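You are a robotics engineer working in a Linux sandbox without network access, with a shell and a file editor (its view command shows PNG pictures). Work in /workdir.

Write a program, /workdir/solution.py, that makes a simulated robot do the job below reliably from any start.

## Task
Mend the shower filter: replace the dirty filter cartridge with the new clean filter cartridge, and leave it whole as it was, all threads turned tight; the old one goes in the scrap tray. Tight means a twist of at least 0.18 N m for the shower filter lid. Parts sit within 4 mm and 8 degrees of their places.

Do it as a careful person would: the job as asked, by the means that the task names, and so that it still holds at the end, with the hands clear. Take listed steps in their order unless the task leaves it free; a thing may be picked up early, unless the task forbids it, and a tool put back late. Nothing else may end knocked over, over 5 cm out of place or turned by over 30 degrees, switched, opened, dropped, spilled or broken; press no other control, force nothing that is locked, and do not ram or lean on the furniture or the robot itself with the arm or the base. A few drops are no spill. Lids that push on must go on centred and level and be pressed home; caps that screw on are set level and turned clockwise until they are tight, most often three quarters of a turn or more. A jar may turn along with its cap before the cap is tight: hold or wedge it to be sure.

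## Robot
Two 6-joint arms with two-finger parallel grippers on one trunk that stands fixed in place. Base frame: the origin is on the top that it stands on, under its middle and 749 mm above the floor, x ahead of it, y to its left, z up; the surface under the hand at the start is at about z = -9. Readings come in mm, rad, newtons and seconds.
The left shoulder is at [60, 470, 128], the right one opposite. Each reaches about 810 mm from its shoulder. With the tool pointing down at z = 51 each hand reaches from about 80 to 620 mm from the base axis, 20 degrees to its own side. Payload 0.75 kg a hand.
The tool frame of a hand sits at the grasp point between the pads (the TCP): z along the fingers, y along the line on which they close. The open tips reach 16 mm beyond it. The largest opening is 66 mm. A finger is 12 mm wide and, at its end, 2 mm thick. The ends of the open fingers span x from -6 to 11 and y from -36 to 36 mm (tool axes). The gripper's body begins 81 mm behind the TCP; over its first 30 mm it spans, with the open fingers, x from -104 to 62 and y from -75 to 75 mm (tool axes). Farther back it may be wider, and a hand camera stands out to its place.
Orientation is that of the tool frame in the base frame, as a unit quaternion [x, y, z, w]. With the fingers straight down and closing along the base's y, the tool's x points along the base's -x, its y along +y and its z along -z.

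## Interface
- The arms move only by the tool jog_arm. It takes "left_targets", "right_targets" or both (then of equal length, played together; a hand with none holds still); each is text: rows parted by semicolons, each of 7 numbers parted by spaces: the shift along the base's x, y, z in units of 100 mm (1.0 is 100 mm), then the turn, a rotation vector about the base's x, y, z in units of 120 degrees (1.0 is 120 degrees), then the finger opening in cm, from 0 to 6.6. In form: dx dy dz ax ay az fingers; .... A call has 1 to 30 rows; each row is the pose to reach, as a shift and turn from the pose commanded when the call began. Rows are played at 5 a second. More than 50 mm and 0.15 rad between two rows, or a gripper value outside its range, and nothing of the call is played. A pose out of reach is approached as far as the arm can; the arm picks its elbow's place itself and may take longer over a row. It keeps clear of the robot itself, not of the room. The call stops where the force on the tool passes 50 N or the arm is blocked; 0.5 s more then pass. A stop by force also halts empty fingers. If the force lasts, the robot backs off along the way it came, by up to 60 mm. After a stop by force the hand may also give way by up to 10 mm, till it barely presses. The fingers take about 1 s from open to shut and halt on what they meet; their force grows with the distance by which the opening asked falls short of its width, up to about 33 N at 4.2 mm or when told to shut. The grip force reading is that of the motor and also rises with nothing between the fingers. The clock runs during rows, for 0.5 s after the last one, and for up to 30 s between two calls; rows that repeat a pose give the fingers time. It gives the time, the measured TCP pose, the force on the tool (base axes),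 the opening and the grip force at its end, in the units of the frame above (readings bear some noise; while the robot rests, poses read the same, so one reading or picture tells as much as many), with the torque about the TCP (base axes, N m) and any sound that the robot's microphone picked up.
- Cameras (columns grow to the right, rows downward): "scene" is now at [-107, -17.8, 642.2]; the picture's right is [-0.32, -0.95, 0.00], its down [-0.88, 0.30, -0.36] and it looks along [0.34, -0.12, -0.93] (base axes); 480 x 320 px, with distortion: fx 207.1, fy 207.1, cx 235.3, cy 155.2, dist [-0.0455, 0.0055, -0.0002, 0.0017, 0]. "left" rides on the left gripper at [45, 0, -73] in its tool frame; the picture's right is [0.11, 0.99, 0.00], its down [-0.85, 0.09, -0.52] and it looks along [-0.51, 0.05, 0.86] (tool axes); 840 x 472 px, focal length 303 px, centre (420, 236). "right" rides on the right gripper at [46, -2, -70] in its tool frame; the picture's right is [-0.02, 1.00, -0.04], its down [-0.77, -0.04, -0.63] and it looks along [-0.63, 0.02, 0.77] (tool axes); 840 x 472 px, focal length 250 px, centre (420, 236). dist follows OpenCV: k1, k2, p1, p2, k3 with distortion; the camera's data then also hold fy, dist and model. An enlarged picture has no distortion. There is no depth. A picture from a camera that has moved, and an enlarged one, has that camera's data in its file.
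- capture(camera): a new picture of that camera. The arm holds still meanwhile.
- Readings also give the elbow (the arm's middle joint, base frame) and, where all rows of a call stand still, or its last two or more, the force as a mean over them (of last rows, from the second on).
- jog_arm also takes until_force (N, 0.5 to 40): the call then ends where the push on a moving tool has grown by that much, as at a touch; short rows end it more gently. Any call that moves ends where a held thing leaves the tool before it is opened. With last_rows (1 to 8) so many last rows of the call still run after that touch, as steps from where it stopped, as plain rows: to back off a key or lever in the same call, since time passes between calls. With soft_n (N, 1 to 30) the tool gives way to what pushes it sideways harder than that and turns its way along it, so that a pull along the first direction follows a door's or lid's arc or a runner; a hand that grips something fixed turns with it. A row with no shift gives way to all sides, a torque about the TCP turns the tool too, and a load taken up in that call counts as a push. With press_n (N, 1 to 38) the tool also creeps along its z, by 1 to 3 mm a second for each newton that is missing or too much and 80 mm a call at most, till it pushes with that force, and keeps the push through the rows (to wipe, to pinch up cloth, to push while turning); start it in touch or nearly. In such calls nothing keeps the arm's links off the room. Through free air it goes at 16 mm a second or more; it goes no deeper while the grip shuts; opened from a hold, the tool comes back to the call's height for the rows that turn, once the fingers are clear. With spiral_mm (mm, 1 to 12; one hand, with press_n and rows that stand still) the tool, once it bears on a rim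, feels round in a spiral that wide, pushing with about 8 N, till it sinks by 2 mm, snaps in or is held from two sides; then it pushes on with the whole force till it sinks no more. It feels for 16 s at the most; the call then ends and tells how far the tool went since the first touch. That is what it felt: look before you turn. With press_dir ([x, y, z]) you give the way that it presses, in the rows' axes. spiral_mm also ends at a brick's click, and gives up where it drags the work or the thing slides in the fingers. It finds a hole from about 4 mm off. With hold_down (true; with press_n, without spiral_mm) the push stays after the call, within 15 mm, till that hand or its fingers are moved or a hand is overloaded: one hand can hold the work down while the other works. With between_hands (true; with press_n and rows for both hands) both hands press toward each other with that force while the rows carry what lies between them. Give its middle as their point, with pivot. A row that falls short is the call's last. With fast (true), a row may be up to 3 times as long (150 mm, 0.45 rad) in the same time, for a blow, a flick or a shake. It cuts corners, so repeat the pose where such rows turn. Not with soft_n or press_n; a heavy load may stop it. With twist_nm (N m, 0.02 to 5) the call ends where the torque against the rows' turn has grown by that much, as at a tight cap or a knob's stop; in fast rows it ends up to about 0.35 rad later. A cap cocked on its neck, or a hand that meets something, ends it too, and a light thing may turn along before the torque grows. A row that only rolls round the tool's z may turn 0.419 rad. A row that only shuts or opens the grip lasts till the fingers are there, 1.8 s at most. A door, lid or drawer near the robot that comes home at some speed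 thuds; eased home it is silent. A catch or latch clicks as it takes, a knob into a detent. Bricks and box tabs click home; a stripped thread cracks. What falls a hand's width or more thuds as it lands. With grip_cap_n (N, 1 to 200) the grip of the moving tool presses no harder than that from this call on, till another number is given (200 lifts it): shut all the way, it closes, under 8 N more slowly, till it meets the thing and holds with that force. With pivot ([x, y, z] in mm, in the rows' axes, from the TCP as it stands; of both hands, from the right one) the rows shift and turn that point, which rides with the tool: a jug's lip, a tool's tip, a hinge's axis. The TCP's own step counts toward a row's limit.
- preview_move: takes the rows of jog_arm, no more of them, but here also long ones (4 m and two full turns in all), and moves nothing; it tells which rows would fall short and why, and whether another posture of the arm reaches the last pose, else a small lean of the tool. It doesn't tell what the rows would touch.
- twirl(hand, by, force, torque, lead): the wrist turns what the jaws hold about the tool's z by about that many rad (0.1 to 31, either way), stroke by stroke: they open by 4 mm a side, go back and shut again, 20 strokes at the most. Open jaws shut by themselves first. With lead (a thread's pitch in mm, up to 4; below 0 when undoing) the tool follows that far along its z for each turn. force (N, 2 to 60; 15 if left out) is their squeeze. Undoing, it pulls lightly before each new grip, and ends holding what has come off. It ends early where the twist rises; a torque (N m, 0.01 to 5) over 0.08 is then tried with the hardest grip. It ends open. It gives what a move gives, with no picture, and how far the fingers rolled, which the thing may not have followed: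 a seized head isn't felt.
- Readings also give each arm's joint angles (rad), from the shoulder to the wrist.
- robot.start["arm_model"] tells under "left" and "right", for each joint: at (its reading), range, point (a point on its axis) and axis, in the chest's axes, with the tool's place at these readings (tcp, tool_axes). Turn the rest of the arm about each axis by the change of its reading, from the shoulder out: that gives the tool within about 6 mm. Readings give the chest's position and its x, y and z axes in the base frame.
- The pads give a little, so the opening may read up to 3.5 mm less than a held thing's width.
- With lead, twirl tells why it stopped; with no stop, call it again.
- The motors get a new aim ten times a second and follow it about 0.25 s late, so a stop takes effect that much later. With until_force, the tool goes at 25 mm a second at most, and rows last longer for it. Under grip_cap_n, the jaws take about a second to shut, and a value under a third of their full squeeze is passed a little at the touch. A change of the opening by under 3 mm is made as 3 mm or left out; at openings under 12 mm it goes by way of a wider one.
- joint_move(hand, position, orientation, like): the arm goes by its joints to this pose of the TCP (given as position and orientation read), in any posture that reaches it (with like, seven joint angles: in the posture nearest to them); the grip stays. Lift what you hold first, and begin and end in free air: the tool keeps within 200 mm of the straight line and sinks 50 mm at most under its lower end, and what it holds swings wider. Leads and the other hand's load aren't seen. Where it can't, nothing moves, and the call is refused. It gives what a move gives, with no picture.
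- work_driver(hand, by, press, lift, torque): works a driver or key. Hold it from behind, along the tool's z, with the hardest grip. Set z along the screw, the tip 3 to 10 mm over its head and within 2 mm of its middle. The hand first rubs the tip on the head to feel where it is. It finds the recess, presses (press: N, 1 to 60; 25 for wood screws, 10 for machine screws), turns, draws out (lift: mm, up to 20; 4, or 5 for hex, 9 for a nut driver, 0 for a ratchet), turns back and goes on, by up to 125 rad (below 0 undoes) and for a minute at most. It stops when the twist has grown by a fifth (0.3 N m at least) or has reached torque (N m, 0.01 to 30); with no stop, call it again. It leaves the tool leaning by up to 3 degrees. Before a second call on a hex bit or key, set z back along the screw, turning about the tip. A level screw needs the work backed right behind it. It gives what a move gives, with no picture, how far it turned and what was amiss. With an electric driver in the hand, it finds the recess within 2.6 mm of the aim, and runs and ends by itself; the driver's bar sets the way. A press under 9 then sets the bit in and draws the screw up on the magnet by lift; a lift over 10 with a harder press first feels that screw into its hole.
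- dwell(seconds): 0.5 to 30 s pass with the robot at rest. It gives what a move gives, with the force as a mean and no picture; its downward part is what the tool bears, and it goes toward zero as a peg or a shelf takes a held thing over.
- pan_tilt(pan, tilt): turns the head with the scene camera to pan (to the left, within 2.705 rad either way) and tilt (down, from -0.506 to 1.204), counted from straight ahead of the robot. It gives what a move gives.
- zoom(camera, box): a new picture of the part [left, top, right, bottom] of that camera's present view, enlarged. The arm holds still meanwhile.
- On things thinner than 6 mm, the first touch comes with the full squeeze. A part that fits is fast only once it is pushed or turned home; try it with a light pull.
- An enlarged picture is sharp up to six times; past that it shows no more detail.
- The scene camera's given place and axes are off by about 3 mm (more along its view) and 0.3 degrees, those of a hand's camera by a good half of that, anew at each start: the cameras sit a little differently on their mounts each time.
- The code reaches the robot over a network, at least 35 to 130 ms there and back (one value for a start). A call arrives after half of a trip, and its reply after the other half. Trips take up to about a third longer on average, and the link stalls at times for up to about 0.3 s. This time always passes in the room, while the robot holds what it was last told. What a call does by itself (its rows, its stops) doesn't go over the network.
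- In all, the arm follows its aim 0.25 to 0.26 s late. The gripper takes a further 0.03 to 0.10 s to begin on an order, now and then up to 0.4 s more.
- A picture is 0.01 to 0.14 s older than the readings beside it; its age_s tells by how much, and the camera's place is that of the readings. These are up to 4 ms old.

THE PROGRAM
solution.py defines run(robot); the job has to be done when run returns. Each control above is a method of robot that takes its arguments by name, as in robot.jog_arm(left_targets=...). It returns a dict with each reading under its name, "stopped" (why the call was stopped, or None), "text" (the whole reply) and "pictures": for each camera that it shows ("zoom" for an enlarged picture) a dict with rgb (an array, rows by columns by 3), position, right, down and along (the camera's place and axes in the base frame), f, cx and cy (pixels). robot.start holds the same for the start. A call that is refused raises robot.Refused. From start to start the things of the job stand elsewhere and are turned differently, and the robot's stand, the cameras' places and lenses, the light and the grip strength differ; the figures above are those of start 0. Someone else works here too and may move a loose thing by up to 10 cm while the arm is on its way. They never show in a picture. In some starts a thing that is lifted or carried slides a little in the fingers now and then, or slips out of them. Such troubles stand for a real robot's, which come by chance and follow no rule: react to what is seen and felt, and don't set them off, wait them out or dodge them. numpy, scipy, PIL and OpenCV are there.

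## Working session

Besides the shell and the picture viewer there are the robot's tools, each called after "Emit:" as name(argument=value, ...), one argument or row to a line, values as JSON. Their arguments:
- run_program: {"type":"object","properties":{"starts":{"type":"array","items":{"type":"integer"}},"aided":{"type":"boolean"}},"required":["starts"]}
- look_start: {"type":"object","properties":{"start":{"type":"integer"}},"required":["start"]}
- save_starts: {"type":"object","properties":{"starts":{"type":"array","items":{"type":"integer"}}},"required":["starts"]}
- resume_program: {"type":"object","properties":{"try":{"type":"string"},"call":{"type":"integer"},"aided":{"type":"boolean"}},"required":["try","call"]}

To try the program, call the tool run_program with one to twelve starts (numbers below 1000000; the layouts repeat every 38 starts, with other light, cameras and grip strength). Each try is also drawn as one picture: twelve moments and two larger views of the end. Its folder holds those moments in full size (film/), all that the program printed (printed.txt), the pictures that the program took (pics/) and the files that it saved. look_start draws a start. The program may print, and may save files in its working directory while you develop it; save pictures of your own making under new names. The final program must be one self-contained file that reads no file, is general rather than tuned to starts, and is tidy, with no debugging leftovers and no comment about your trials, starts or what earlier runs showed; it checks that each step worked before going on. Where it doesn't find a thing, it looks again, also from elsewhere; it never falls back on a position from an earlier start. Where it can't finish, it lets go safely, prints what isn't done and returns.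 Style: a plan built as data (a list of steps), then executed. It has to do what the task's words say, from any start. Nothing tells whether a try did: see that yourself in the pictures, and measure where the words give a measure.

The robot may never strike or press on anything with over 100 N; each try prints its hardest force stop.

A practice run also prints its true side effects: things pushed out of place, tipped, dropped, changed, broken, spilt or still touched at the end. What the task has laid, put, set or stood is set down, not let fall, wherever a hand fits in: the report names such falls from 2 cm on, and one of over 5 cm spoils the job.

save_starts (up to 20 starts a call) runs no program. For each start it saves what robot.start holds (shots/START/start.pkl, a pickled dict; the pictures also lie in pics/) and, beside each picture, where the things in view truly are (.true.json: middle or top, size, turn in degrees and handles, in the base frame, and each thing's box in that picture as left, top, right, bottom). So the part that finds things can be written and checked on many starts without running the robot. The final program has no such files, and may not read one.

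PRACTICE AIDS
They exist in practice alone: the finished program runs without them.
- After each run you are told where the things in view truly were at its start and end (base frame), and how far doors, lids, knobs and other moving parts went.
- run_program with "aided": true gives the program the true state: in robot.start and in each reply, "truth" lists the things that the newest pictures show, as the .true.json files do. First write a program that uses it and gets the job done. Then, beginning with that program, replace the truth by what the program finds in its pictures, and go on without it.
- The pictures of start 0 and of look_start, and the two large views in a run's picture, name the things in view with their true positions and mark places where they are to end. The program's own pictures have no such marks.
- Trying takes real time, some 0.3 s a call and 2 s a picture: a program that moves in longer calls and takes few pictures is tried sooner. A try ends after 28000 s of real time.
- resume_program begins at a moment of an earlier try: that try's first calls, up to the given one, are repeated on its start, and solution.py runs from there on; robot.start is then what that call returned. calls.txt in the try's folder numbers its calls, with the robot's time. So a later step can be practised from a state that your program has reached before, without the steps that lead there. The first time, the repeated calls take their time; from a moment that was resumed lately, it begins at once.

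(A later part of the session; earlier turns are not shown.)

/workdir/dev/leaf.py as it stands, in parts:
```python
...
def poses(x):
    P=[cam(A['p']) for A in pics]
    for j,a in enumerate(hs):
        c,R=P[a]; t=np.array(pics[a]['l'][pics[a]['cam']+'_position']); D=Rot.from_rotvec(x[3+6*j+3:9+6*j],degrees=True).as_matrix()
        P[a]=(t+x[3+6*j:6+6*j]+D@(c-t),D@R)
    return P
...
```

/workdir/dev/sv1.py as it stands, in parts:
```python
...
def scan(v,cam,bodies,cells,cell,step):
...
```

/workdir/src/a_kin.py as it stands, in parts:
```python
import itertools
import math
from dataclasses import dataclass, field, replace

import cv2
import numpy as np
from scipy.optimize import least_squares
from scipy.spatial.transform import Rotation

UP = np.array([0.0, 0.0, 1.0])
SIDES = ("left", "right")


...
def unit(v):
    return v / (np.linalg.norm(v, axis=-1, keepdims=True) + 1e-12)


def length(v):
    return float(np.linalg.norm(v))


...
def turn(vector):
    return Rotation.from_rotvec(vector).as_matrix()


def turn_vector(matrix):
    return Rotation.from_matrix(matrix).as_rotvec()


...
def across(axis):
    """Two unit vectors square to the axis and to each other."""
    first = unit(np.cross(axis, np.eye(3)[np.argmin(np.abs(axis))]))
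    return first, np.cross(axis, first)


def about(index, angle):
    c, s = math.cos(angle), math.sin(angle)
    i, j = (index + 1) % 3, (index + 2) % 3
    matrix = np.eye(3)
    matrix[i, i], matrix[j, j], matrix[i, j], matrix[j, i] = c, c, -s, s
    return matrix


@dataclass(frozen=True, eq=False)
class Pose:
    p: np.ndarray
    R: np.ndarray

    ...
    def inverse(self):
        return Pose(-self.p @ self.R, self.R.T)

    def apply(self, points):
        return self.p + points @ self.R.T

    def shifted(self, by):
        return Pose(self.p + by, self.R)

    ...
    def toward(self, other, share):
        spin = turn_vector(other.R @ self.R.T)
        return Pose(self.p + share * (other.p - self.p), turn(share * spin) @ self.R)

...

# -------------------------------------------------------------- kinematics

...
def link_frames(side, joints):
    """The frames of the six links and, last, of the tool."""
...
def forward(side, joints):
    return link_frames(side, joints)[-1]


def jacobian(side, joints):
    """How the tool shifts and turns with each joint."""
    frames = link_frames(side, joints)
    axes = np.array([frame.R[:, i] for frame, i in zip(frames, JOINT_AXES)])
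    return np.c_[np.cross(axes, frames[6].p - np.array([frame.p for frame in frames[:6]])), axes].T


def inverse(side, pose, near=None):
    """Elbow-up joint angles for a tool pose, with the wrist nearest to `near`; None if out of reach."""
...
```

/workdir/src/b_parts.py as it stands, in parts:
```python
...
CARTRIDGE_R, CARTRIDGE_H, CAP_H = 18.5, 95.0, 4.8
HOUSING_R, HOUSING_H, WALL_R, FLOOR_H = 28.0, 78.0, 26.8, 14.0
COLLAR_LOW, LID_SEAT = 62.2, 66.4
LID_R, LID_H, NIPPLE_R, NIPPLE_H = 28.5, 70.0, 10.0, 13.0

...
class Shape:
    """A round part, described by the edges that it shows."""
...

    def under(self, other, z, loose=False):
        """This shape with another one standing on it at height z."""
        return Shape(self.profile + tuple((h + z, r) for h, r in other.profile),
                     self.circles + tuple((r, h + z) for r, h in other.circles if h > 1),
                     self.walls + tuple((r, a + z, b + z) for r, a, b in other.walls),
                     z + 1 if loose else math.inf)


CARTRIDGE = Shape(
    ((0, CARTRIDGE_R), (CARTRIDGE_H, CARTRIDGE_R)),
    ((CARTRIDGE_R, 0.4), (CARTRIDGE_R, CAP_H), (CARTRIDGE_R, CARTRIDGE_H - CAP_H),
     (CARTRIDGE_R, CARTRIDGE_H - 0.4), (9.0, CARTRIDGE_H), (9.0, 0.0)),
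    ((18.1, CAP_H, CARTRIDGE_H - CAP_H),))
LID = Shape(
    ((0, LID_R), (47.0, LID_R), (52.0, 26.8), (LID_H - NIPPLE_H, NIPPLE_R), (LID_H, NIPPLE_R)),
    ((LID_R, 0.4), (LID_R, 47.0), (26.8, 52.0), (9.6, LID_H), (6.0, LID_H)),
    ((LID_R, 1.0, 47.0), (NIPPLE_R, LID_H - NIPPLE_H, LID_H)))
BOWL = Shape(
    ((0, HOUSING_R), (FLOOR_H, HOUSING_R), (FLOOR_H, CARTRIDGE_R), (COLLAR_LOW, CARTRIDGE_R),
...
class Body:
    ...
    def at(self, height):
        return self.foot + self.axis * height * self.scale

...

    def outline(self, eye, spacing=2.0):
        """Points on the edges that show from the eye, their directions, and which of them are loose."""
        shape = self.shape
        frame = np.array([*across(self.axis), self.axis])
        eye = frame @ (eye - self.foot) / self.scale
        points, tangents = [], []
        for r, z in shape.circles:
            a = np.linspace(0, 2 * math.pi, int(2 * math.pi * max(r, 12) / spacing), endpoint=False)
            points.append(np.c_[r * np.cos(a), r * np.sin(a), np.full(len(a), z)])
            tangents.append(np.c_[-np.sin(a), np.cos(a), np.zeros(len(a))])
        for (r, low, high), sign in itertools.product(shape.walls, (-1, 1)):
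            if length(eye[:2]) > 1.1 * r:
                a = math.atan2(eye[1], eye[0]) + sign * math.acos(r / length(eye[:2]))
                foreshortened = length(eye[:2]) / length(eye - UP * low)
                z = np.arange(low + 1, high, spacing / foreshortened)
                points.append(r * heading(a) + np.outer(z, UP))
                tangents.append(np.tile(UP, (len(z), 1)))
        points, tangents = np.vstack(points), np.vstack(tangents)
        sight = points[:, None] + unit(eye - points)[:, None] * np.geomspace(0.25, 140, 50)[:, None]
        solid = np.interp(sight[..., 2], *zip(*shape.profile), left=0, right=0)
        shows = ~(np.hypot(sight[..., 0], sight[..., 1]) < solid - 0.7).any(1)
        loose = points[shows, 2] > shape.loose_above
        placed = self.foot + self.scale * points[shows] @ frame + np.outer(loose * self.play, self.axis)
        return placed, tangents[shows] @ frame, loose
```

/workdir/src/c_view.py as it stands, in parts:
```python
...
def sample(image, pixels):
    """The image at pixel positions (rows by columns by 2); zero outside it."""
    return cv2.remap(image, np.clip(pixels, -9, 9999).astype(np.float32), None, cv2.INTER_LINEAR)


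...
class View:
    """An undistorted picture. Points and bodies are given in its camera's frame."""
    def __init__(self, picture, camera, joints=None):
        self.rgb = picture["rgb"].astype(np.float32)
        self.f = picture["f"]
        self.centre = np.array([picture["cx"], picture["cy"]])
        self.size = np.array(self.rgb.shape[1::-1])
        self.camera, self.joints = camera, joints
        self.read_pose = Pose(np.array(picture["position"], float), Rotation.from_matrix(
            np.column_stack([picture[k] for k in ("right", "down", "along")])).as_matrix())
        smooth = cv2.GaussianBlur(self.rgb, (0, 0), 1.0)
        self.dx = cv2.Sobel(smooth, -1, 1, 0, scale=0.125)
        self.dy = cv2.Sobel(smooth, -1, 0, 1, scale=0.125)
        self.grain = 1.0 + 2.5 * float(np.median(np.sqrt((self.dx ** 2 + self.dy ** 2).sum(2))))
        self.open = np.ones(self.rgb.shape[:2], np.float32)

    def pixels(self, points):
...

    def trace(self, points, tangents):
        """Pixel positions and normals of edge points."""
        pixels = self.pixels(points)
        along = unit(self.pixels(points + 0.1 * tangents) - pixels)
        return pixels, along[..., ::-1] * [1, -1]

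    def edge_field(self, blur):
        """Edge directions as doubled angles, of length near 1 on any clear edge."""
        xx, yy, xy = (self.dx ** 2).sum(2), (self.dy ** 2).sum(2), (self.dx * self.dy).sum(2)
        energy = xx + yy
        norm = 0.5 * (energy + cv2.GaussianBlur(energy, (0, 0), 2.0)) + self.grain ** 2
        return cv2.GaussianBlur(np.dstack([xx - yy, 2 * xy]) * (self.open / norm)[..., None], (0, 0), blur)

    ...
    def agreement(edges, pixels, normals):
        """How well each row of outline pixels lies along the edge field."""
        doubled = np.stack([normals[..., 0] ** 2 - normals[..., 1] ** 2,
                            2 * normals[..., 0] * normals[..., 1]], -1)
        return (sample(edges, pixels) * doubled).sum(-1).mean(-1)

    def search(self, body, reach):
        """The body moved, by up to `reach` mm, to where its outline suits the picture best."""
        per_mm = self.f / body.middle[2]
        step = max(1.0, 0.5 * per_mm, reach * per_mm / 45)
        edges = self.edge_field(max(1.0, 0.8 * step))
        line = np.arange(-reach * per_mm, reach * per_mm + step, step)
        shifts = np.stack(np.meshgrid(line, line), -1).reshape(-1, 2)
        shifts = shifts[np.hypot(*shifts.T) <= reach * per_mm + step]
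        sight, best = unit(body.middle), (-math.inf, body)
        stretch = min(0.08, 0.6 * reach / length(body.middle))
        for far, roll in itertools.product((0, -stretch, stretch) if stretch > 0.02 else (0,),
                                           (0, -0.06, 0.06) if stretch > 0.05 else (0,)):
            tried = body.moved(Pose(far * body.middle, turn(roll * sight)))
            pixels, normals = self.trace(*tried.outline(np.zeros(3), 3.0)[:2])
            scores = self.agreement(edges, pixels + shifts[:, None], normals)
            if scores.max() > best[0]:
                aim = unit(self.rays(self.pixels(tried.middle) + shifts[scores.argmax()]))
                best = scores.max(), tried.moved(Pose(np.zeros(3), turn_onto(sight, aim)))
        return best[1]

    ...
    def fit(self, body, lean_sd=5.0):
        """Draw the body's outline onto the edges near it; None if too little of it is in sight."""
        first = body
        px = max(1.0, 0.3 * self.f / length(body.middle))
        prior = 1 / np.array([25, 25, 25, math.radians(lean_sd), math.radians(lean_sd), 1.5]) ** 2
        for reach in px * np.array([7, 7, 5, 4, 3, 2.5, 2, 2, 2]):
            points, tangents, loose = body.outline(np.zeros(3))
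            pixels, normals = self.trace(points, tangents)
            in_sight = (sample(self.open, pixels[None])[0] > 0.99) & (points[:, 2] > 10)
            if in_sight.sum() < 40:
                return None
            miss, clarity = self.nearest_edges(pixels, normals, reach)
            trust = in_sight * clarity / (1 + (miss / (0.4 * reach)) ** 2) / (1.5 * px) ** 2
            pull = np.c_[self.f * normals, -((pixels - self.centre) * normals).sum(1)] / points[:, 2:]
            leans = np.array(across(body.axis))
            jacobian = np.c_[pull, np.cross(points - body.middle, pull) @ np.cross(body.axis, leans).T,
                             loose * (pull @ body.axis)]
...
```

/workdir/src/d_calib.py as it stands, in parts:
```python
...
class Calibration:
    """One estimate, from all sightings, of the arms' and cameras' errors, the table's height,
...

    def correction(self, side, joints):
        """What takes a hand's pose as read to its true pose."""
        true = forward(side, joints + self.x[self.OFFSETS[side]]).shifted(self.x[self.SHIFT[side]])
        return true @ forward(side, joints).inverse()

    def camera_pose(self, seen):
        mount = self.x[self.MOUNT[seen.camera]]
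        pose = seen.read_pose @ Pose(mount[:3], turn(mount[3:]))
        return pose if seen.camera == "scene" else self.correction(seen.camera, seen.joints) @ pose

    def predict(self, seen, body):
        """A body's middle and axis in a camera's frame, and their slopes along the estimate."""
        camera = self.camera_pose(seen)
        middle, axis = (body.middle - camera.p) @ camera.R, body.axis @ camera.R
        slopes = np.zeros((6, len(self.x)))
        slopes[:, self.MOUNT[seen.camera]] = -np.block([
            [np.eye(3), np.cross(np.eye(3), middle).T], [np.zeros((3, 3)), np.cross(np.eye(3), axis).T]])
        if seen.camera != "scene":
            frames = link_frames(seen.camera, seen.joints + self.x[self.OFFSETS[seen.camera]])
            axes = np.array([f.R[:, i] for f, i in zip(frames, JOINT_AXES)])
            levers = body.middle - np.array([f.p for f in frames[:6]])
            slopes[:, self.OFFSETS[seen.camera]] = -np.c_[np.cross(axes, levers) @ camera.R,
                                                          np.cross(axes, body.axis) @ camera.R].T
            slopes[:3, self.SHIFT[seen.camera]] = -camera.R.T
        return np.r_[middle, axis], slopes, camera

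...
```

```bash
cd /workdir && cut -c1-170 runs/024_start1/out.txt | sed 's/jog_a  //; s/d(0.0 0.0 -0.[0-9]) //' | awk 'NR%4==0 || NR>48'
```

```text
4 L n3 r52 -> (205.8 46.0 152.5) q6 1.82 F(0 -1 9) Tz 0.16 w19.5 g33 | housi 201,39,41 y76 t1 | lid 200,39,114 y-17 t1 | dirty 200,39,65 y76 t1
8 L n3 r52 -> (204.0 45.2 151.5) q6 -1.78 F(0 -3 14) Tz 0.21 w19.5 g34 | housi 201,39,41 y75 t0 | lid 200,39,113 y135 t1 | dirty 201,39,65 y76 t0
12 L n3 d(0.0 0.0 0.0) r0 -> (205.7 44.7 152.7) q6 2.70 F(-2 8 6) Tz -0.09 w19.5 g33 | housi 201,39,41 y77 t1 | dirty 201,38,66 y77 t1
16 L n3 r52 -> (205.7 44.7 151.9) q6 0.02 F(-0 0 12) Tz 0.13 w19.8 g33 | housi 201,39,41 y76 t1 | lid 201,39,113 y-180 t1 | dirty 201,39,65 y77 t1
20 L n3 d(0.0 0.0 0.0) r0 -> (202.7 43.3 151.3) q6 -2.68 F(-0 -3 0) Tz 0.03 w43.5 g0 | housi 202,39,41 y76 t1 | lid 201,40,112 y25 t1 | dirty 202,39,66 y76 t1
24 L n1 r11 -> (206.6 45.3 152.3) q6 2.52 F(0 4 11) Tz 0.14 w19.5 g33 | lid 201,38,114 y-68 t1
28 L n1 r11 -> (206.8 45.2 152.2) q6 1.72 F(2 -1 14) Tz 0.19 w19.8 g33 | lid 201,38,113 y-114 t1
32 L n1 r11 -> (206.9 45.1 152.0) q6 0.92 F(-0 4 9) Tz 0.16 w19.8 g33 | lid 201,39,113 y-160 t1
36 L n1 r11 -> (206.5 44.4 151.7) q6 0.12 F(0 -2 13) Tz 0.15 w19.5 g33 | lid 201,39,113 y154 t1
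40 L n1 r11 -> (205.9 43.9 151.1) q6 -0.68 F(1 -2 15) Tz 0.19 w19.5 g34 | lid 201,39,113 y108 t1
44 L n1 r11 -> (205.4 44.4 151.2) q6 -1.48 F(-1 1 13) Tz 0.19 w19.5 g33 | lid 201,39,112 y62 t0
48 L n1 r11 -> (205.4 45.1 150.8) q6 -2.28 F(-2 3 12) Tz 0.17 w19.5 g33 | lid 202,39,112 y16 t0
49 L n1 r11 -> (205.7 45.3 150.6) q6 -2.48 F(-0 3 12) Tz 0.18 w19.5 g33 | lid 202,38,112 y4 t0 | dirty 202,38,65 y77 t0
50 L n1 r11 -> (205.9 45.3 150.5) q6 -2.68 F(-2 9 10) Tz 0.17 w19.5 g33 | lid 202,38,112 y-8 t0
51 L n3 d(0.0 0.0 0.0) r0 -> (198.3 38.9 150.8) q6 -2.69 F(-3 3 8) Tz 0.10 w43.2 g0 | lid 202,39,112 y-8 t0 | dirty 202,39,65 y77 t0
52 L n14 d(0.0 0.0 0.0) r51 -> (201.8 38.8 149.5) q6 2.69 F(-0 -0 8) Tz -0.17 w43.8 g1 | housi 203,38,41 y78 t0 | lid 202,38,113 y-91 t0 | dirty 202,38,65 y78 t0
53 L n3 d(0.0 0.0 0.0) r0 -> (204.8 39.7 152.3) q6 2.71 F(1 -0 10) Tz -0.01 w18.9 g34 | housi 202,39,41 y78 t1 | lid 201,39,114 y-90 t1 | dirty 202,39,66 y78 t1
54 captu camera=right
55 L n1 r11 -> (203.8 40.0 152.2) q6 2.52 F(-3 5 10) Tz 0.15 w18.9 g33 | lid 201,39,114 y-100 t1
56 L n1 r11 -> (202.6 40.5 152.1) q6 2.32 F(-1 -2 12) Tz 0.16 w18.9 g33 | lid 201,39,114 y-112 t1
57 L n1 r11 -> (201.5 40.9 152.1) q6 2.12 F(-1 0 12) Tz 0.18 w18.9 g33 | lid 201,39,114 y-123 t1
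58 L n1 r11 -> (200.6 41.9 151.9) q6 1.92 F(-2 2 14) Tz 0.15 w18.9 g33 | lid 201,39,113 y-135 t1
59 L n1 r11 -> (200.0 42.7 151.9) q6 1.72 F(-2 4 14) Tz 0.22 w18.6 g34 | lid 201,39,113 y-147 t1
60 L n1 r11 -> (199.8 43.7 151.8) q6 1.52 F(-2 1 14) Tz 0.25 w18.9 g33 | lid 201,39,113 y-158 t1
61 L n1 r11 -> (200.0 44.7 151.8) q6 1.32 F(-2 4 14) Tz 0.27 w18.6 g33 | lid 201,39,113 y-169 t1 | dirty 202,39,65 y78 t1
62 L n1 r11 -> (200.5 45.4 151.5) q6 1.12 F(-1 2 16) Tz 0.25 w18.9 g32 | housi 203,38,41 y78 t0 | lid 202,38,113 y179 t0 | dirty 202,38,65 y78 t0
63 L n1 r11 -> (201.6 46.0 151.3) q6 0.92 F(-3 3 18) Tz 0.23 w18.6 g33 | lid 203,38,113 y168 t0 | dirty 203,38,65 y78 t0
64 L n1 r11 -> (202.3 46.9 151.6) q6 0.72 F(-3 7 18) Tz 0.22 w18.6 g33 | lid 203,38,113 y156 t0
65 L n1 r11 -> (203.1 47.5 151.7) q6 0.52 F(-1 7 17) Tz 0.23 w18.6 g32 | lid 203,37,113 y145 t1
66 L n1 r11 -> (203.9 47.8 151.6) q6 0.32 F(-3 10 17) Tz 0.20 w18.6 g33 | housi 203,38,41 y78 t1 | lid 203,37,113 y134 t1 | dirty 203,38,65 y78 t1
67 L n1 r11 -> (205.2 48.4 151.6) q6 0.12 F(-3 10 15) Tz 0.16 w18.6 g33 | lid 203,37,113 y122 t1 | dirty 203,37,65 y78 t1
68 L n1 r11 -> (205.8 48.6 151.6) q6 -0.09 F(-3 13 14) Tz 0.20 w18.6 g34 | lid 202,36,113 y110 t1 | dirty 203,37,66 y78 t1
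69 L n1 r11 -> (206.9 48.7 151.6) q6 -0.28 F(-3 12 14) Tz 0.19 w18.6 g33 | lid 202,36,113 y99 t1 | dirty 203,37,66 y79 t1
70 L n1 r11 -> (208.0 48.6 151.4) q6 -0.49 F(0 6 17) Tz 0.18 w18.6 g33 | lid 202,36,113 y88 t1
71 L n1 r11 -> (208.4 48.5 151.4) q6 -0.68 F(0 4 18) Tz 0.17 w18.6 g33 | housi 202,38,42 y78 t1 | lid 201,37,113 y77 t1 | dirty 202,37,66 y79 t1
72 L n1 r11 -> (208.9 48.5 151.3) q6 -0.89 F(0 5 17) Tz 0.15 w18.6 g33 | lid 201,37,113 y65 t1 | dirty 202,38,66 y79 t1
73 L n1 r11 -> (209.8 48.3 151.2) q6 -1.08 F(2 3 18) Tz 0.16 w18.6 g33 | lid 201,37,112 y54 t1
74 L n1 r11 -> (210.7 48.0 151.3) q6 -1.28 F(2 3 17) Tz 0.14 w18.6 g33 | lid 201,38,112 y42 t1
75 L n1 r11 -> (211.2 47.3 151.1) q6 -1.49 F(0 6 15) Tz 0.18 w18.6 g33 | housi 202,38,41 y78 t1 | lid 201,38,112 y30 t1 | dirty 202,38,66 y78 t1
76 L n1 r11 -> (211.6 46.5 151.2) q6 -1.68 F(2 2 15) Tz 0.13 w18.6 g33 | housi 202,38,42 y78 t1 | lid 201,39,112 y19 t1
77 L n1 r11 -> (211.8 45.7 151.3) q6 -1.88 F(2 2 14) Tz 0.16 w18.6 g33 | lid 201,39,112 y7 t1 | dirty 202,39,66 y78 t1
78 L n1 r11 -> (211.8 45.1 151.1) q6 -2.08 F(1 5 13) Tz 0.17 w18.6 g32 | lid 201,39,112 y-4 t1
79 L n1 r11 -> (211.6 44.0 150.9) q6 -2.28 F(2 -0 14) Tz 0.14 w18.6 g33 | housi 202,39,42 y78 t1 | lid 201,39,112 y-16 t1
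80 L n1 r11 -> (210.9 42.8 151.0) q6 -2.48 F(1 0 13) Tz 0.14 w18.6 g33 | lid 201,39,112 y-28 t1
81 L n1 r11 -> (210.2 41.7 151.1) q6 -2.69 F(3 -6 16) Tz 0.14 w18.6 g33 | lid 201,39,112 y-39 t1
82 L n3 d(0.0 0.0 0.0) r0 -> (201.5 37.1 151.4) q6 -2.69 F(0 -4 13) Tz 0.01 w42.9 g0 | housi 202,40,42 y78 t3 | lid 201,42,112 y-39 t3 | dirty 201,40,66 y78 t3
83 L n14 d(0.0 0.0 0.0) r51 -> (201.8 37.7 148.9) q6 2.69 F(-2 3 8) Tz -0.17 w43.8 g1 | housi 203,38,41 y79 t1 | lid 202,39,113 y-99 t1 | dirty 203,38,65 y79 t1
84 L n3 d(0.0 0.0 0.0) r0 -> (205.2 38.5 152.1) q6 2.70 F(1 -2 14) Tz -0.09 w17.9 g33 | housi 202,39,41 y79 t1 | lid 201,40,114 y-98 t1 | dirty 202,39,66 y79 t1
85 captu camera=right
86 L n3 d(0.0 0.0 0.0) r0 -> (213.9 40.9 153.0) q6 2.70 F(3 1 13) Tz -0.07 w43.2 g0 | housi 201,40,42 y79 t3 | lid 198,42,114 y-100 t3 | dirty 201,40,66 y80 t3
87 captu camera=right
88 L n3 d(0.0 0.0 0.0) r0 -> (205.8 39.6 152.3) q6 2.71 F(1 0 13) Tz -0.01 w18.2 g33 | housi 202,39,41 y79 t1 | lid 201,40,114 y-100 t1 | dirty 202,39,66 y79 t1
89 L n1 d(0.0 0.0 0.0) r3 -> (206.1 39.6 152.3) q6 2.75 F(2 -5 17) Tz -0.18 w18.2 g33 | lid 201,40,114 y-98 t1
90 L n1 d(0.0 0.0 0.0) r3 -> (206.3 39.6 152.4) q6 2.79 F(1 -4 16) Tz -0.16 w18.2 g32 | lid 201,40,114 y-95 t1
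91 L n1 d(0.0 0.0 0.0) r3 -> (206.7 39.6 152.5) q6 2.84 F(2 -3 15) Tz -0.17 w18.2 g33 | lid 201,40,114 y-92 t1
92 L n1 d(0.0 0.0 0.0) r3 -> (207.0 39.5 152.5) q6 2.90 F(2 -6 15) Tz -0.19 w18.2 g33 | lid 201,40,114 y-89 t1
93 L n1 d(0.0 0.0 0.0) r3 -> (207.4 39.6 152.5) q6 2.95 F(2 -5 16) Tz -0.20 w18.2 g33 | lid 201,40,114 y-86 t1
94 L n1 d(0.0 0.0 0.0) r3 -> (207.7 39.4 152.3) q6 3.00 F(3 -5 16) Tz -0.18 w18.2 g33 | lid 201,40,114 y-83 t1
95 L n1 d(0.0 0.0 0.0) r3 -> (208.0 39.4 152.3) q6 3.05 F(3 -9 17) Tz -0.16 w18.2 g33 | lid 201,40,114 y-81 t1
96 L n1 d(0.0 0.0 0.0) r3 -> (208.1 39.4 152.3) q6 3.05 F(4 -9 16) Tz -0.19 w18.2 g33 | lid 201,40,114 y-80 t1
```

```bash
cd /workdir && mkdir -p old && cp -r src old/src1 && git init -q 2>/dev/null; python3 - <<'E'
s=open('src/a_kin.py').read()
s=s.replace("import itertools\nimport math\nfrom dataclasses import dataclass, field, replace\n","import functools\nimport itertools\nimport math\nfrom dataclasses import dataclass, replace\n").replace("from scipy.optimize import least_squares\n","")
s=s.replace('''SIDES = ("left", "right")
''','''ORIGIN = np.zeros(3)
SIDES = ("left", "right")
OTHER = {"left": "right", "right": "left"}


class Trouble(Exception):
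    """Something did not work out."""
''')
s=s.replace('''@dataclass(frozen=True, eq=False)
class Pose:''','''def lattice(xs, ys):
    """Points of the plane z = 0, xs by ys by 3."""
    return np.stack(np.meshgrid(xs, ys, [0.0], indexing="ij"), -1)[:, :, 0]


@dataclass(frozen=True, eq=False)
class Pose:''')
s=s.replace('''# -------------------------------------------------------------- kinematics''','''@functools.cache
def unit_skin(counts, is_round):
    """Points on the surface of the unit box or cylinder."""
    points = np.array(list(itertools.product(*(np.linspace(-1, 1, n) for n in counts))))
    points = points[np.abs(points).max(1) == 1]
    if is_round:
        points[:, :2] /= np.maximum(1, np.linalg.norm(points[:, :2], axis=1, keepdims=True))
    return points


@dataclass(frozen=True, eq=False)
class Solid:
    """A box, or a cylinder along its z."""
    pose: Pose
    half: np.ndarray
    is_round: bool = False

    @staticmethod
    def box(frame, *spans):
        low, high = np.array(spans, float).T
        return Solid(Pose(frame.apply((low + high) / 2), frame.R), np.abs(high - low) / 2)

    @staticmethod
    def rod(start, end, radius):
        start, end = np.asarray(start, float), np.asarray(end, float)
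        axis = unit(end - start)
        pose = Pose((start + end) / 2, np.column_stack([*across(axis), axis]))
        return Solid(pose, np.array([radius, radius, length(end - start) / 2]), True)

    def moved(self, pose):
        return replace(self, pose=pose @ self.pose)

    def skin(self):
        return self.pose.apply(unit_skin(tuple(2 + int(h / 9) for h in self.half), self.is_round) * self.half)

    def distance(self, points):
        local = np.abs((points - self.pose.p) @ self.pose.R)
        if self.is_round:
            local[..., 0], local[..., 1] = np.hypot(local[..., 0], local[..., 1]), 0
        beyond = local - self.half
        return np.linalg.norm(np.maximum(beyond, 0), axis=-1) + np.minimum(beyond.max(-1), 0)

    def hides(self, points):
        """Which of the points it hides from the origin."""
        eye, rays = -self.pose.p @ self.pose.R, points @ self.pose.R + 1e-9
        first, second = (-self.half - eye) / rays, (self.half - eye) / rays
        enter = np.maximum(np.minimum(first, second).max(-1), 0)
        leave = np.minimum(np.maximum(first, second).min(-1), 1)
        if not self.is_round:
            return enter < leave
        flat = rays[..., :2]
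        nearest = np.clip(-flat @ eye[:2] / (flat ** 2).sum(-1), enter, leave)
        return (enter < leave) & (np.linalg.norm(eye[:2] + nearest[..., None] * flat, axis=-1) < self.half[0])


# -------------------------------------------------------------- kinematics''')
open('src/a_kin.py','w').write(s)

s=open('src/b_parts.py').read()
s=s.replace('''HOUSING_R, HOUSING_H, WALL_R, FLOOR_H = 28.0, 78.0, 26.8, 14.0
COLLAR_LOW, LID_SEAT = 62.2, 66.4
''','''HOUSING_R, HOUSING_H, WALL_R, FLOOR_H = 28.0, 78.0, 26.8, 14.0
COLLAR_LOW, LID_SEAT, NECK_R, BORE_R = 62.2, 66.4, 24.4, 22.4
''')
a=s.index("    def under("); b=s.index("\nCARTRIDGE = Shape")
s=s[:a]+'''    def topped(self, other, z, join):
        """This shape up to the height `join`, and from there on another one that stands at height z."""
        return Shape(tuple((h, r) for h, r in self.profile if h <= join) + ((join, other.profile[0][1]),)
                     + tuple((h + z, r) for h, r in other.profile[1:]),
                     tuple((r, h) for r, h in self.circles if h <= join)
                     + tuple((r, h + z) for r, h in other.circles if h + z > join + 1),
                     self.walls + tuple((r, max(a + z, join + 1), b + z) for r, a, b in other.walls),
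                     join + 1)

'''+s[b:]
a=s.index("BOWL = Shape("); b=s.index("\n\n@dataclass(frozen=True, eq=False)\nclass Body")
s=s[:a]+'''EMPTY_HOUSING = Shape(
    ((0, HOUSING_R), (FLOOR_H, HOUSING_R), (FLOOR_H, 0), (COLLAR_LOW, 0), (COLLAR_LOW, HOUSING_R),
     (LID_SEAT, HOUSING_R), (LID_SEAT, NECK_R), (HOUSING_H, NECK_R)),
    ((HOUSING_R, 0.5), (HOUSING_R, FLOOR_H - 0.4), (HOUSING_R, COLLAR_LOW), (HOUSING_R, LID_SEAT - 0.3),
     (NECK_R, HOUSING_H), (BORE_R, HOUSING_H)),
    ((HOUSING_R, 1.0, FLOOR_H),))
FULL_HOUSING = Shape(
    tuple((h, max(r, CARTRIDGE_R)) for h, r in EMPTY_HOUSING.profile),
    EMPTY_HOUSING.circles + ((CARTRIDGE_R, FLOOR_H + 0.2),),
    EMPTY_HOUSING.walls + ((18.1, FLOOR_H + CAP_H, COLLAR_LOW),))
OPEN_FILTER = FULL_HOUSING.topped(CARTRIDGE, FLOOR_H, HOUSING_H)
CLOSED_FILTER = FULL_HOUSING.topped(LID, LID_SEAT, LID_SEAT)
'''+s[b:]
s=s.replace('''    def outline(self''','''    def solids(self):
        def level(height):
            return self.at(height) + self.play * (height > self.shape.loose_above) * self.axis
        return [Solid.rod(level(low), level(high), self.scale * (r + s) / 2)
                for (low, r), (high, s) in itertools.pairwise(self.shape.profile) if high > low and r > 0]

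    def outline(self''')
open('src/b_parts.py','w').write(s)

s=open('src/c_view.py').read()
s=s.replace('''        self.open = np.ones(self.rgb.shape[:2], np.float32)
''','''        self.blockers = []
''').replace("(self.open / norm)[..., None], (0, 0), blur)","XX").replace("np.dstack([xx - yy, 2 * xy]) * XX","np.dstack([xx - yy, 2 * xy]) / norm[..., None], (0, 0), blur)")
s=s.replace('''    def trace(self''','''    def shows(self, points):
        """Which points lie in the picture with nothing in front of them."""
        pixels = self.pixels(points)
        shown = (points[..., 2] > 10) & (pixels > 2).all(-1) & (pixels < self.size - 3).all(-1)
        for solid in self.blockers:
            shown &= ~solid.hides(points)
        return shown

    def trace(self''')
s=s.replace("in_sight = (sample(self.open, pixels[None])[0] > 0.99) & (points[:, 2] > 10)","in_sight = self.shows(points)")
s=s.replace("np.zeros(3)","ORIGIN")
s=s.replace('''            pixels, normals = self.trace(*tried.outline(ORIGIN, 3.0)[:2])
''','''            points, tangents, _ = tried.outline(ORIGIN, 3.0)
            shown = self.shows(points) | (reach > 20)
            if shown.sum() < 20:
                continue
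            pixels, normals = self.trace(points[shown], tangents[shown])
''')
s=s.replace('''    def search(self''','''    def scan(self, edges, bodies, shifts):
        """Of the bodies, each tried at all the shifts, the one that suits the edge field best, and its score."""
        best = (-math.inf, None)
        for body in bodies:
            points, tangents, _ = body.outline(ORIGIN, 4.0)
            scores = self.agreement(edges, self.pixels(points + shifts[:, None]), self.trace(points, tangents)[1])
            if scores.max() > best[0]:
                best = float(scores.max()), replace(body, foot=body.foot + shifts[scores.argmax()])
        return best

    def search(self''')
open('src/c_view.py','w').write(s)

s=open('src/d_calib.py').read()
s=s.replace('''    def correction(self, side, joints):
        """What takes a hand's pose as read to its true pose."""
        true = forward(side, joints + self.x[self.OFFSETS[side]]).shifted(self.x[self.SHIFT[side]])
        return true @ forward(side, joints).inverse()

    def camera_pose(self, seen):
        mount = self.x[self.MOUNT[seen.camera]]
        pose = seen.read_pose @ Pose(mount[:3], turn(mount[3:]))
        return pose if seen.camera == "scene" else self.correction(seen.camera, seen.joints) @ pose
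''','''    def frames(self, side, joints):
        """Where an arm's links and its tool truly are at these joint readings."""
        shift = self.x[self.SHIFT[side]]
        return [frame.shifted(shift) for frame in link_frames(side, joints + self.x[self.OFFSETS[side]])]

    def solve(self, side, pose, near=None):
        """The joint readings at which the tool truly has this pose; None if it is out of reach."""
        joints = inverse(side, pose.shifted(-self.x[self.SHIFT[side]]), near)
        return None if joints is None else joints - self.x[self.OFFSETS[side]]

    def camera_pose(self, seen):
        mount = self.x[self.MOUNT[seen.camera]]
        pose = seen.read_pose @ Pose(mount[:3], turn(mount[3:]))
        if seen.camera == "scene":
            return pose
        return self.frames(seen.camera, seen.joints)[-1] @ forward(seen.camera, seen.joints).inverse() @ pose
''').replace("frames = link_frames(seen.camera, seen.joints + self.x[self.OFFSETS[seen.camera]])","frames = self.frames(seen.camera, seen.joints)")
open('src/d_calib.py','w').write(s)
E
cat > src/e_arm.py <<'E'
# ---------------------------------------------------------------- the arms

WIDE_OPEN = 66.0
PAD = np.array([2.5, 0.0, 6.0])         # middle of the finger pads, in the tool frame
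POSE_WEIGHT = np.array([1, 1, 1, 200, 200, 200.0])
FRICTION = np.radians([0.33, 0.46, 0.45, 0.17, 0.15, 0.27])     # how far a joint trails its aim
LINK_BOXES = (                          # (link, spans along its x, y, z); link 6 is the tool
    (1, (-25, 80), (-52, 52), (0, 325)),
    (2, (-25, 200), (-52, 52), (-24, 24)),
    (3, (0, 115), (-42, 42), (-47, 25)),
    (6, (-36, 24), (-30, 30), (-220, -100)),
    (6, (-27, 27), (-75, 75), (-102, -70)),
    (6, (-58, -27), (-25, 25), (-136, -100)),
    (6, (-110, -58), (-25, 25), (-136, -90)))
CAMERA_BOX = ((27, 62), (-9, 9), (-92, -70))
FINGER_SLICES = ((8.5, 5, 16, 4), (12, 12, 4, -12), (17, 22, -12, -30), (25, 33, -30, -70))   # half width, depth, z


def sag(joints):
    """How far gravity draws the soft joints from their aims."""
    frames = link_frames("right", np.r_[0, joints[1:]])
    upper, fore = (frames[2].p - frames[1].p)[0] / 300, (frames[4].p - frames[2].p)[0] / 300
    hand = frames[6].R[:, 2]
    moment = np.cross(hand, -UP)
    return np.radians([0, 0.1 + 0.5 * upper + 0.31 * fore + 0.06 * hand[0], 0.1 + 0.79 * fore + 0.16 * hand[0],
                       0.75 * moment @ frames[3].R[:, 0], 0.1 * moment @ frames[4].R[:, 1], 0])


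def joint_steps(side, joints, pose):
    """The small joint changes that take the tool to a nearby pose."""
    slopes, here = jacobian(side, joints) * POSE_WEIGHT[:, None], forward(side, joints)
    miss = np.r_[pose.p - here.p, turn_vector(pose.R @ here.R.T)] * POSE_WEIGHT
    return np.linalg.solve(slopes.T @ slopes + 100 * np.eye(6), slopes.T @ miss)


class Arm:
    """One arm, moved by true (calibrated) poses."""

    def __init__(self, rig, side):
        self.rig, self.side = rig, side
        self.opening = WIDE_OPEN
        self.take(rig.robot.start)
        self.aim = forward(side, self.joints - sag(self.joints))    # the pose last commanded, as far as known
        self.aim_checks = 1

    def take(self, readings):
        def read(name):
            return np.array(readings[f"{self.side}_{name}"], float)
        joints = read("joint angles")[[0, 1, 3, 4, 5, 6]] * ([-1, 1, 1, -1, 1, -1] if self.side == "left" else 1)
        self.joints = joints + joint_steps(self.side, joints, Pose(read("position"), forward(self.side, joints).R))
        self.width = float(read("gripper_width"))
        self.twist = float(-read("wrist_torque") @ self.pose.R[:, 2])

    @property
    def pose(self):
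        return self.pose_at(self.joints)

    def pose_at(self, joints):
        return self.rig.calibration.frames(self.side, joints)[-1]

    def solve(self, pose, near=None):
        return self.rig.calibration.solve(self.side, pose, near)

    def solids(self, joints=None, opening=None):
        """Boxes round the arm: the upper arm first, the camera last."""
        frames = self.rig.calibration.frames(self.side, self.joints if joints is None else joints)
        gap = (self.width if opening is None else opening) / 2
        return ([Solid.box(frames[link], *spans) for link, *spans in LINK_BOXES]
                + [Solid.box(frames[6], (PAD[0] - half, PAD[0] + half), (sign * gap, sign * (gap + depth)), span)
                   for half, depth, *span in FINGER_SLICES for sign in (-1, 1)]
                + [Solid.box(frames[6], *CAMERA_BOX)])

    def play(self, aims, **options):
        """Command these poses, one a row."""
        for first in range(0, len(aims), 30):
            rows = aims[first:first + 30]
            numbers = [(*(aim.p - self.aim.p) / 100, *np.degrees(turn_vector(aim.R @ self.aim.R.T)) / 120,
                        self.opening / 10) for aim in rows]
            text = ";".join(" ".join(f"{v:.6f}" for v in row) for row in numbers)
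            reply = self.rig.call("jog_arm", **{f"{self.side}_targets": text}, **options)
            self.aim = rows[-1]
            hindrance = reply["stopped"] or next((key for key in reply if "out of reach" in key), None)
            if hindrance:
                self.aim, self.aim_checks = forward(self.side, self.joints), 0
                raise Trouble(f"the {self.side} arm was held up: {hindrance}")

    def follow(self, path, touching=False):
        """Go through joint angles, one set a row, leading each joint by its friction and sag."""
        previous, slack, aims = self.joints, np.zeros(6), []
        moves = np.abs(np.array(path) - previous).max(0) > 0.001
        for joints in path:
            slack = np.clip(slack + 8 * (joints - previous) * moves, -FRICTION, FRICTION)
            aims.append(forward(self.side, joints + slack - sag(joints)))
            previous = joints
        self.play(aims + aims[-1:])
        if not touching:
            lead = joint_steps(self.side, self.joints, self.aim) + sag(self.joints)
            excess = lead - np.where(np.abs(slack) < FRICTION, np.clip(lead, -FRICTION, FRICTION), slack)
            self.aim_checks += 1
            amended = self.joints - np.clip(excess, -0.015, 0.015) * max(0.3, 1 / self.aim_checks)
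            self.aim = forward(self.side, amended) @ forward(self.side, self.joints).inverse() @ self.aim

    def line(self, goal, step=10.0, touching=False):
        start, path = self.pose, [self.joints]
        distance, angle = start.gap(goal)
        count = max(1, math.ceil(distance / step), math.ceil(angle / 0.1))
        for share in np.arange(1, count + 1) / count:
            path.append(self.solve(start.toward(goal, share), path[-1]))
            if path[-1] is None:
                raise Trouble(f"the {self.side} arm cannot reach that far")
        self.follow(path[1:], touching)

    def settle(self, goal, within=1.0, point=PAD, height_within=1.5):
        """Go to a nearby pose, and creep on until this point of the tool is in its place."""
        for attempt in range(8):
            miss, leeway = self.pose.apply(point) - goal.apply(point), 1 + 0.1 * attempt
            if (length(miss[:2]) < within * leeway and abs(miss[2]) < height_within * leeway
                    and self.pose.gap(goal)[1] < 0.012 * leeway):
                return
            self.line(goal, step=6.0)
        if self.pose.gap(goal)[0] > 4 * max(within, height_within):
            raise Trouble(f"the {self.side} hand does not come to its place")

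    def bear(self, shift=ORIGIN):
        """Lean on what the hand touches as if to move by this shift; with none, ease off."""
        self.line(self.pose.shifted(shift), step=4.0, touching=True)

    def roll(self, angle, rise=0.0, step=0.4):
        """Roll the hand about its own axis."""
        count = max(1, math.ceil(abs(angle) / step))
        self.play([Pose(self.aim.p + share * rise * UP, self.aim.R @ about(2, share * angle))
                   for share in np.arange(1, count + 1) / count])

    def fingers(self, opening):
        if opening != self.opening:
            self.opening = opening
            self.play([self.aim] * 3)


class Rig:
    """The robot with its arms, its cameras and their calibration."""

    def __init__(self, robot):
        self.robot = robot
        self.calibration = Calibration()
        self.arms = {side: Arm(self, side) for side in SIDES}
        self.lenses = {name: View(picture, name) for name, picture in robot.start["pictures"].items()}
        self.mounts = {side: forward(side, arm.joints).inverse() @ self.lenses[side].read_pose
                       for side, arm in self.arms.items()}

    def call(self, control, **arguments):
        try:
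            reply = getattr(self.robot, control)(**arguments)
        except self.robot.Refused as refusal:
            raise Trouble(f"the robot refused {control}: {refusal}") from refusal
        if "left_position" in reply:
            for arm in self.arms.values():
                arm.take(reply)
        return reply

    def turn_head(self, pan, tilt):
        self.call("pan_tilt", pan=pan, tilt=tilt)
        self.lenses["scene"] = View(self.call("capture", camera="scene")["pictures"]["scene"], "scene")

    def lens(self, camera):
        """The camera's full view as it stands now (its picture is an old one)."""
        lens = self.lenses[camera]
        if camera != "scene":
            lens.joints = self.arms[camera].joints
            lens.read_pose = forward(camera, lens.joints) @ self.mounts[camera]
        return lens

    def picture(self, camera, points, margin=0.0):
        """A new picture, enlarged on these points and `margin` mm around them."""
        lens = self.lens(camera)
        seen = self.calibration.camera_pose(lens).inverse().apply(np.reshape(points, (-1, 3)))
        pixels, border = lens.pixels(seen), margin * lens.f / np.maximum(seen[:, 2:], 30)
        low, high = np.clip([(pixels - border).min(0), (pixels + border).max(0)], 0, lens.size)
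        finest = max(1 / 6, lens.f / max(seen[:, 2].mean(), 30) / 3.5)
        half = lens.size / 2 * min(1.0, max(finest, *((high - low) / lens.size)))
        middle = np.clip((low + high) / 2, half, lens.size - half)
        if camera != "scene" and half[0] > 0.45 * lens.size[0]:
            picture = self.call("capture", camera=camera)["pictures"][camera]
        else:
            box = [int(v) for v in (*middle - half, *middle + half)]
            picture = self.call("zoom", camera=camera, box=box)["pictures"]["zoom"]
        return View(picture, camera, lens.joints)


E
grep -rho "'[a-z]* hand out of reach[^}]*" runs/*/out.txt | sort | uniq -c | head -3; python3 --version
```

```text
      1 'left hand out of reach, approached as far as the arm can': "row 1 (row 1: the arm can't take that pose from this posture; short by 23.0 mm and 0.07 rad)"
      1 'left hand out of reach, approached as far as the arm can': "row 6 (row 6: the arm can't take that pose from this posture; short by 23.0 mm and 0.07 rad)"
      1 'right hand out of reach, approached as far as the arm can': "row 12 (row 12: the arm can't take that pose from this posture; short by 18.0 mm and 0.07 rad)"
Python 3.13.15
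```

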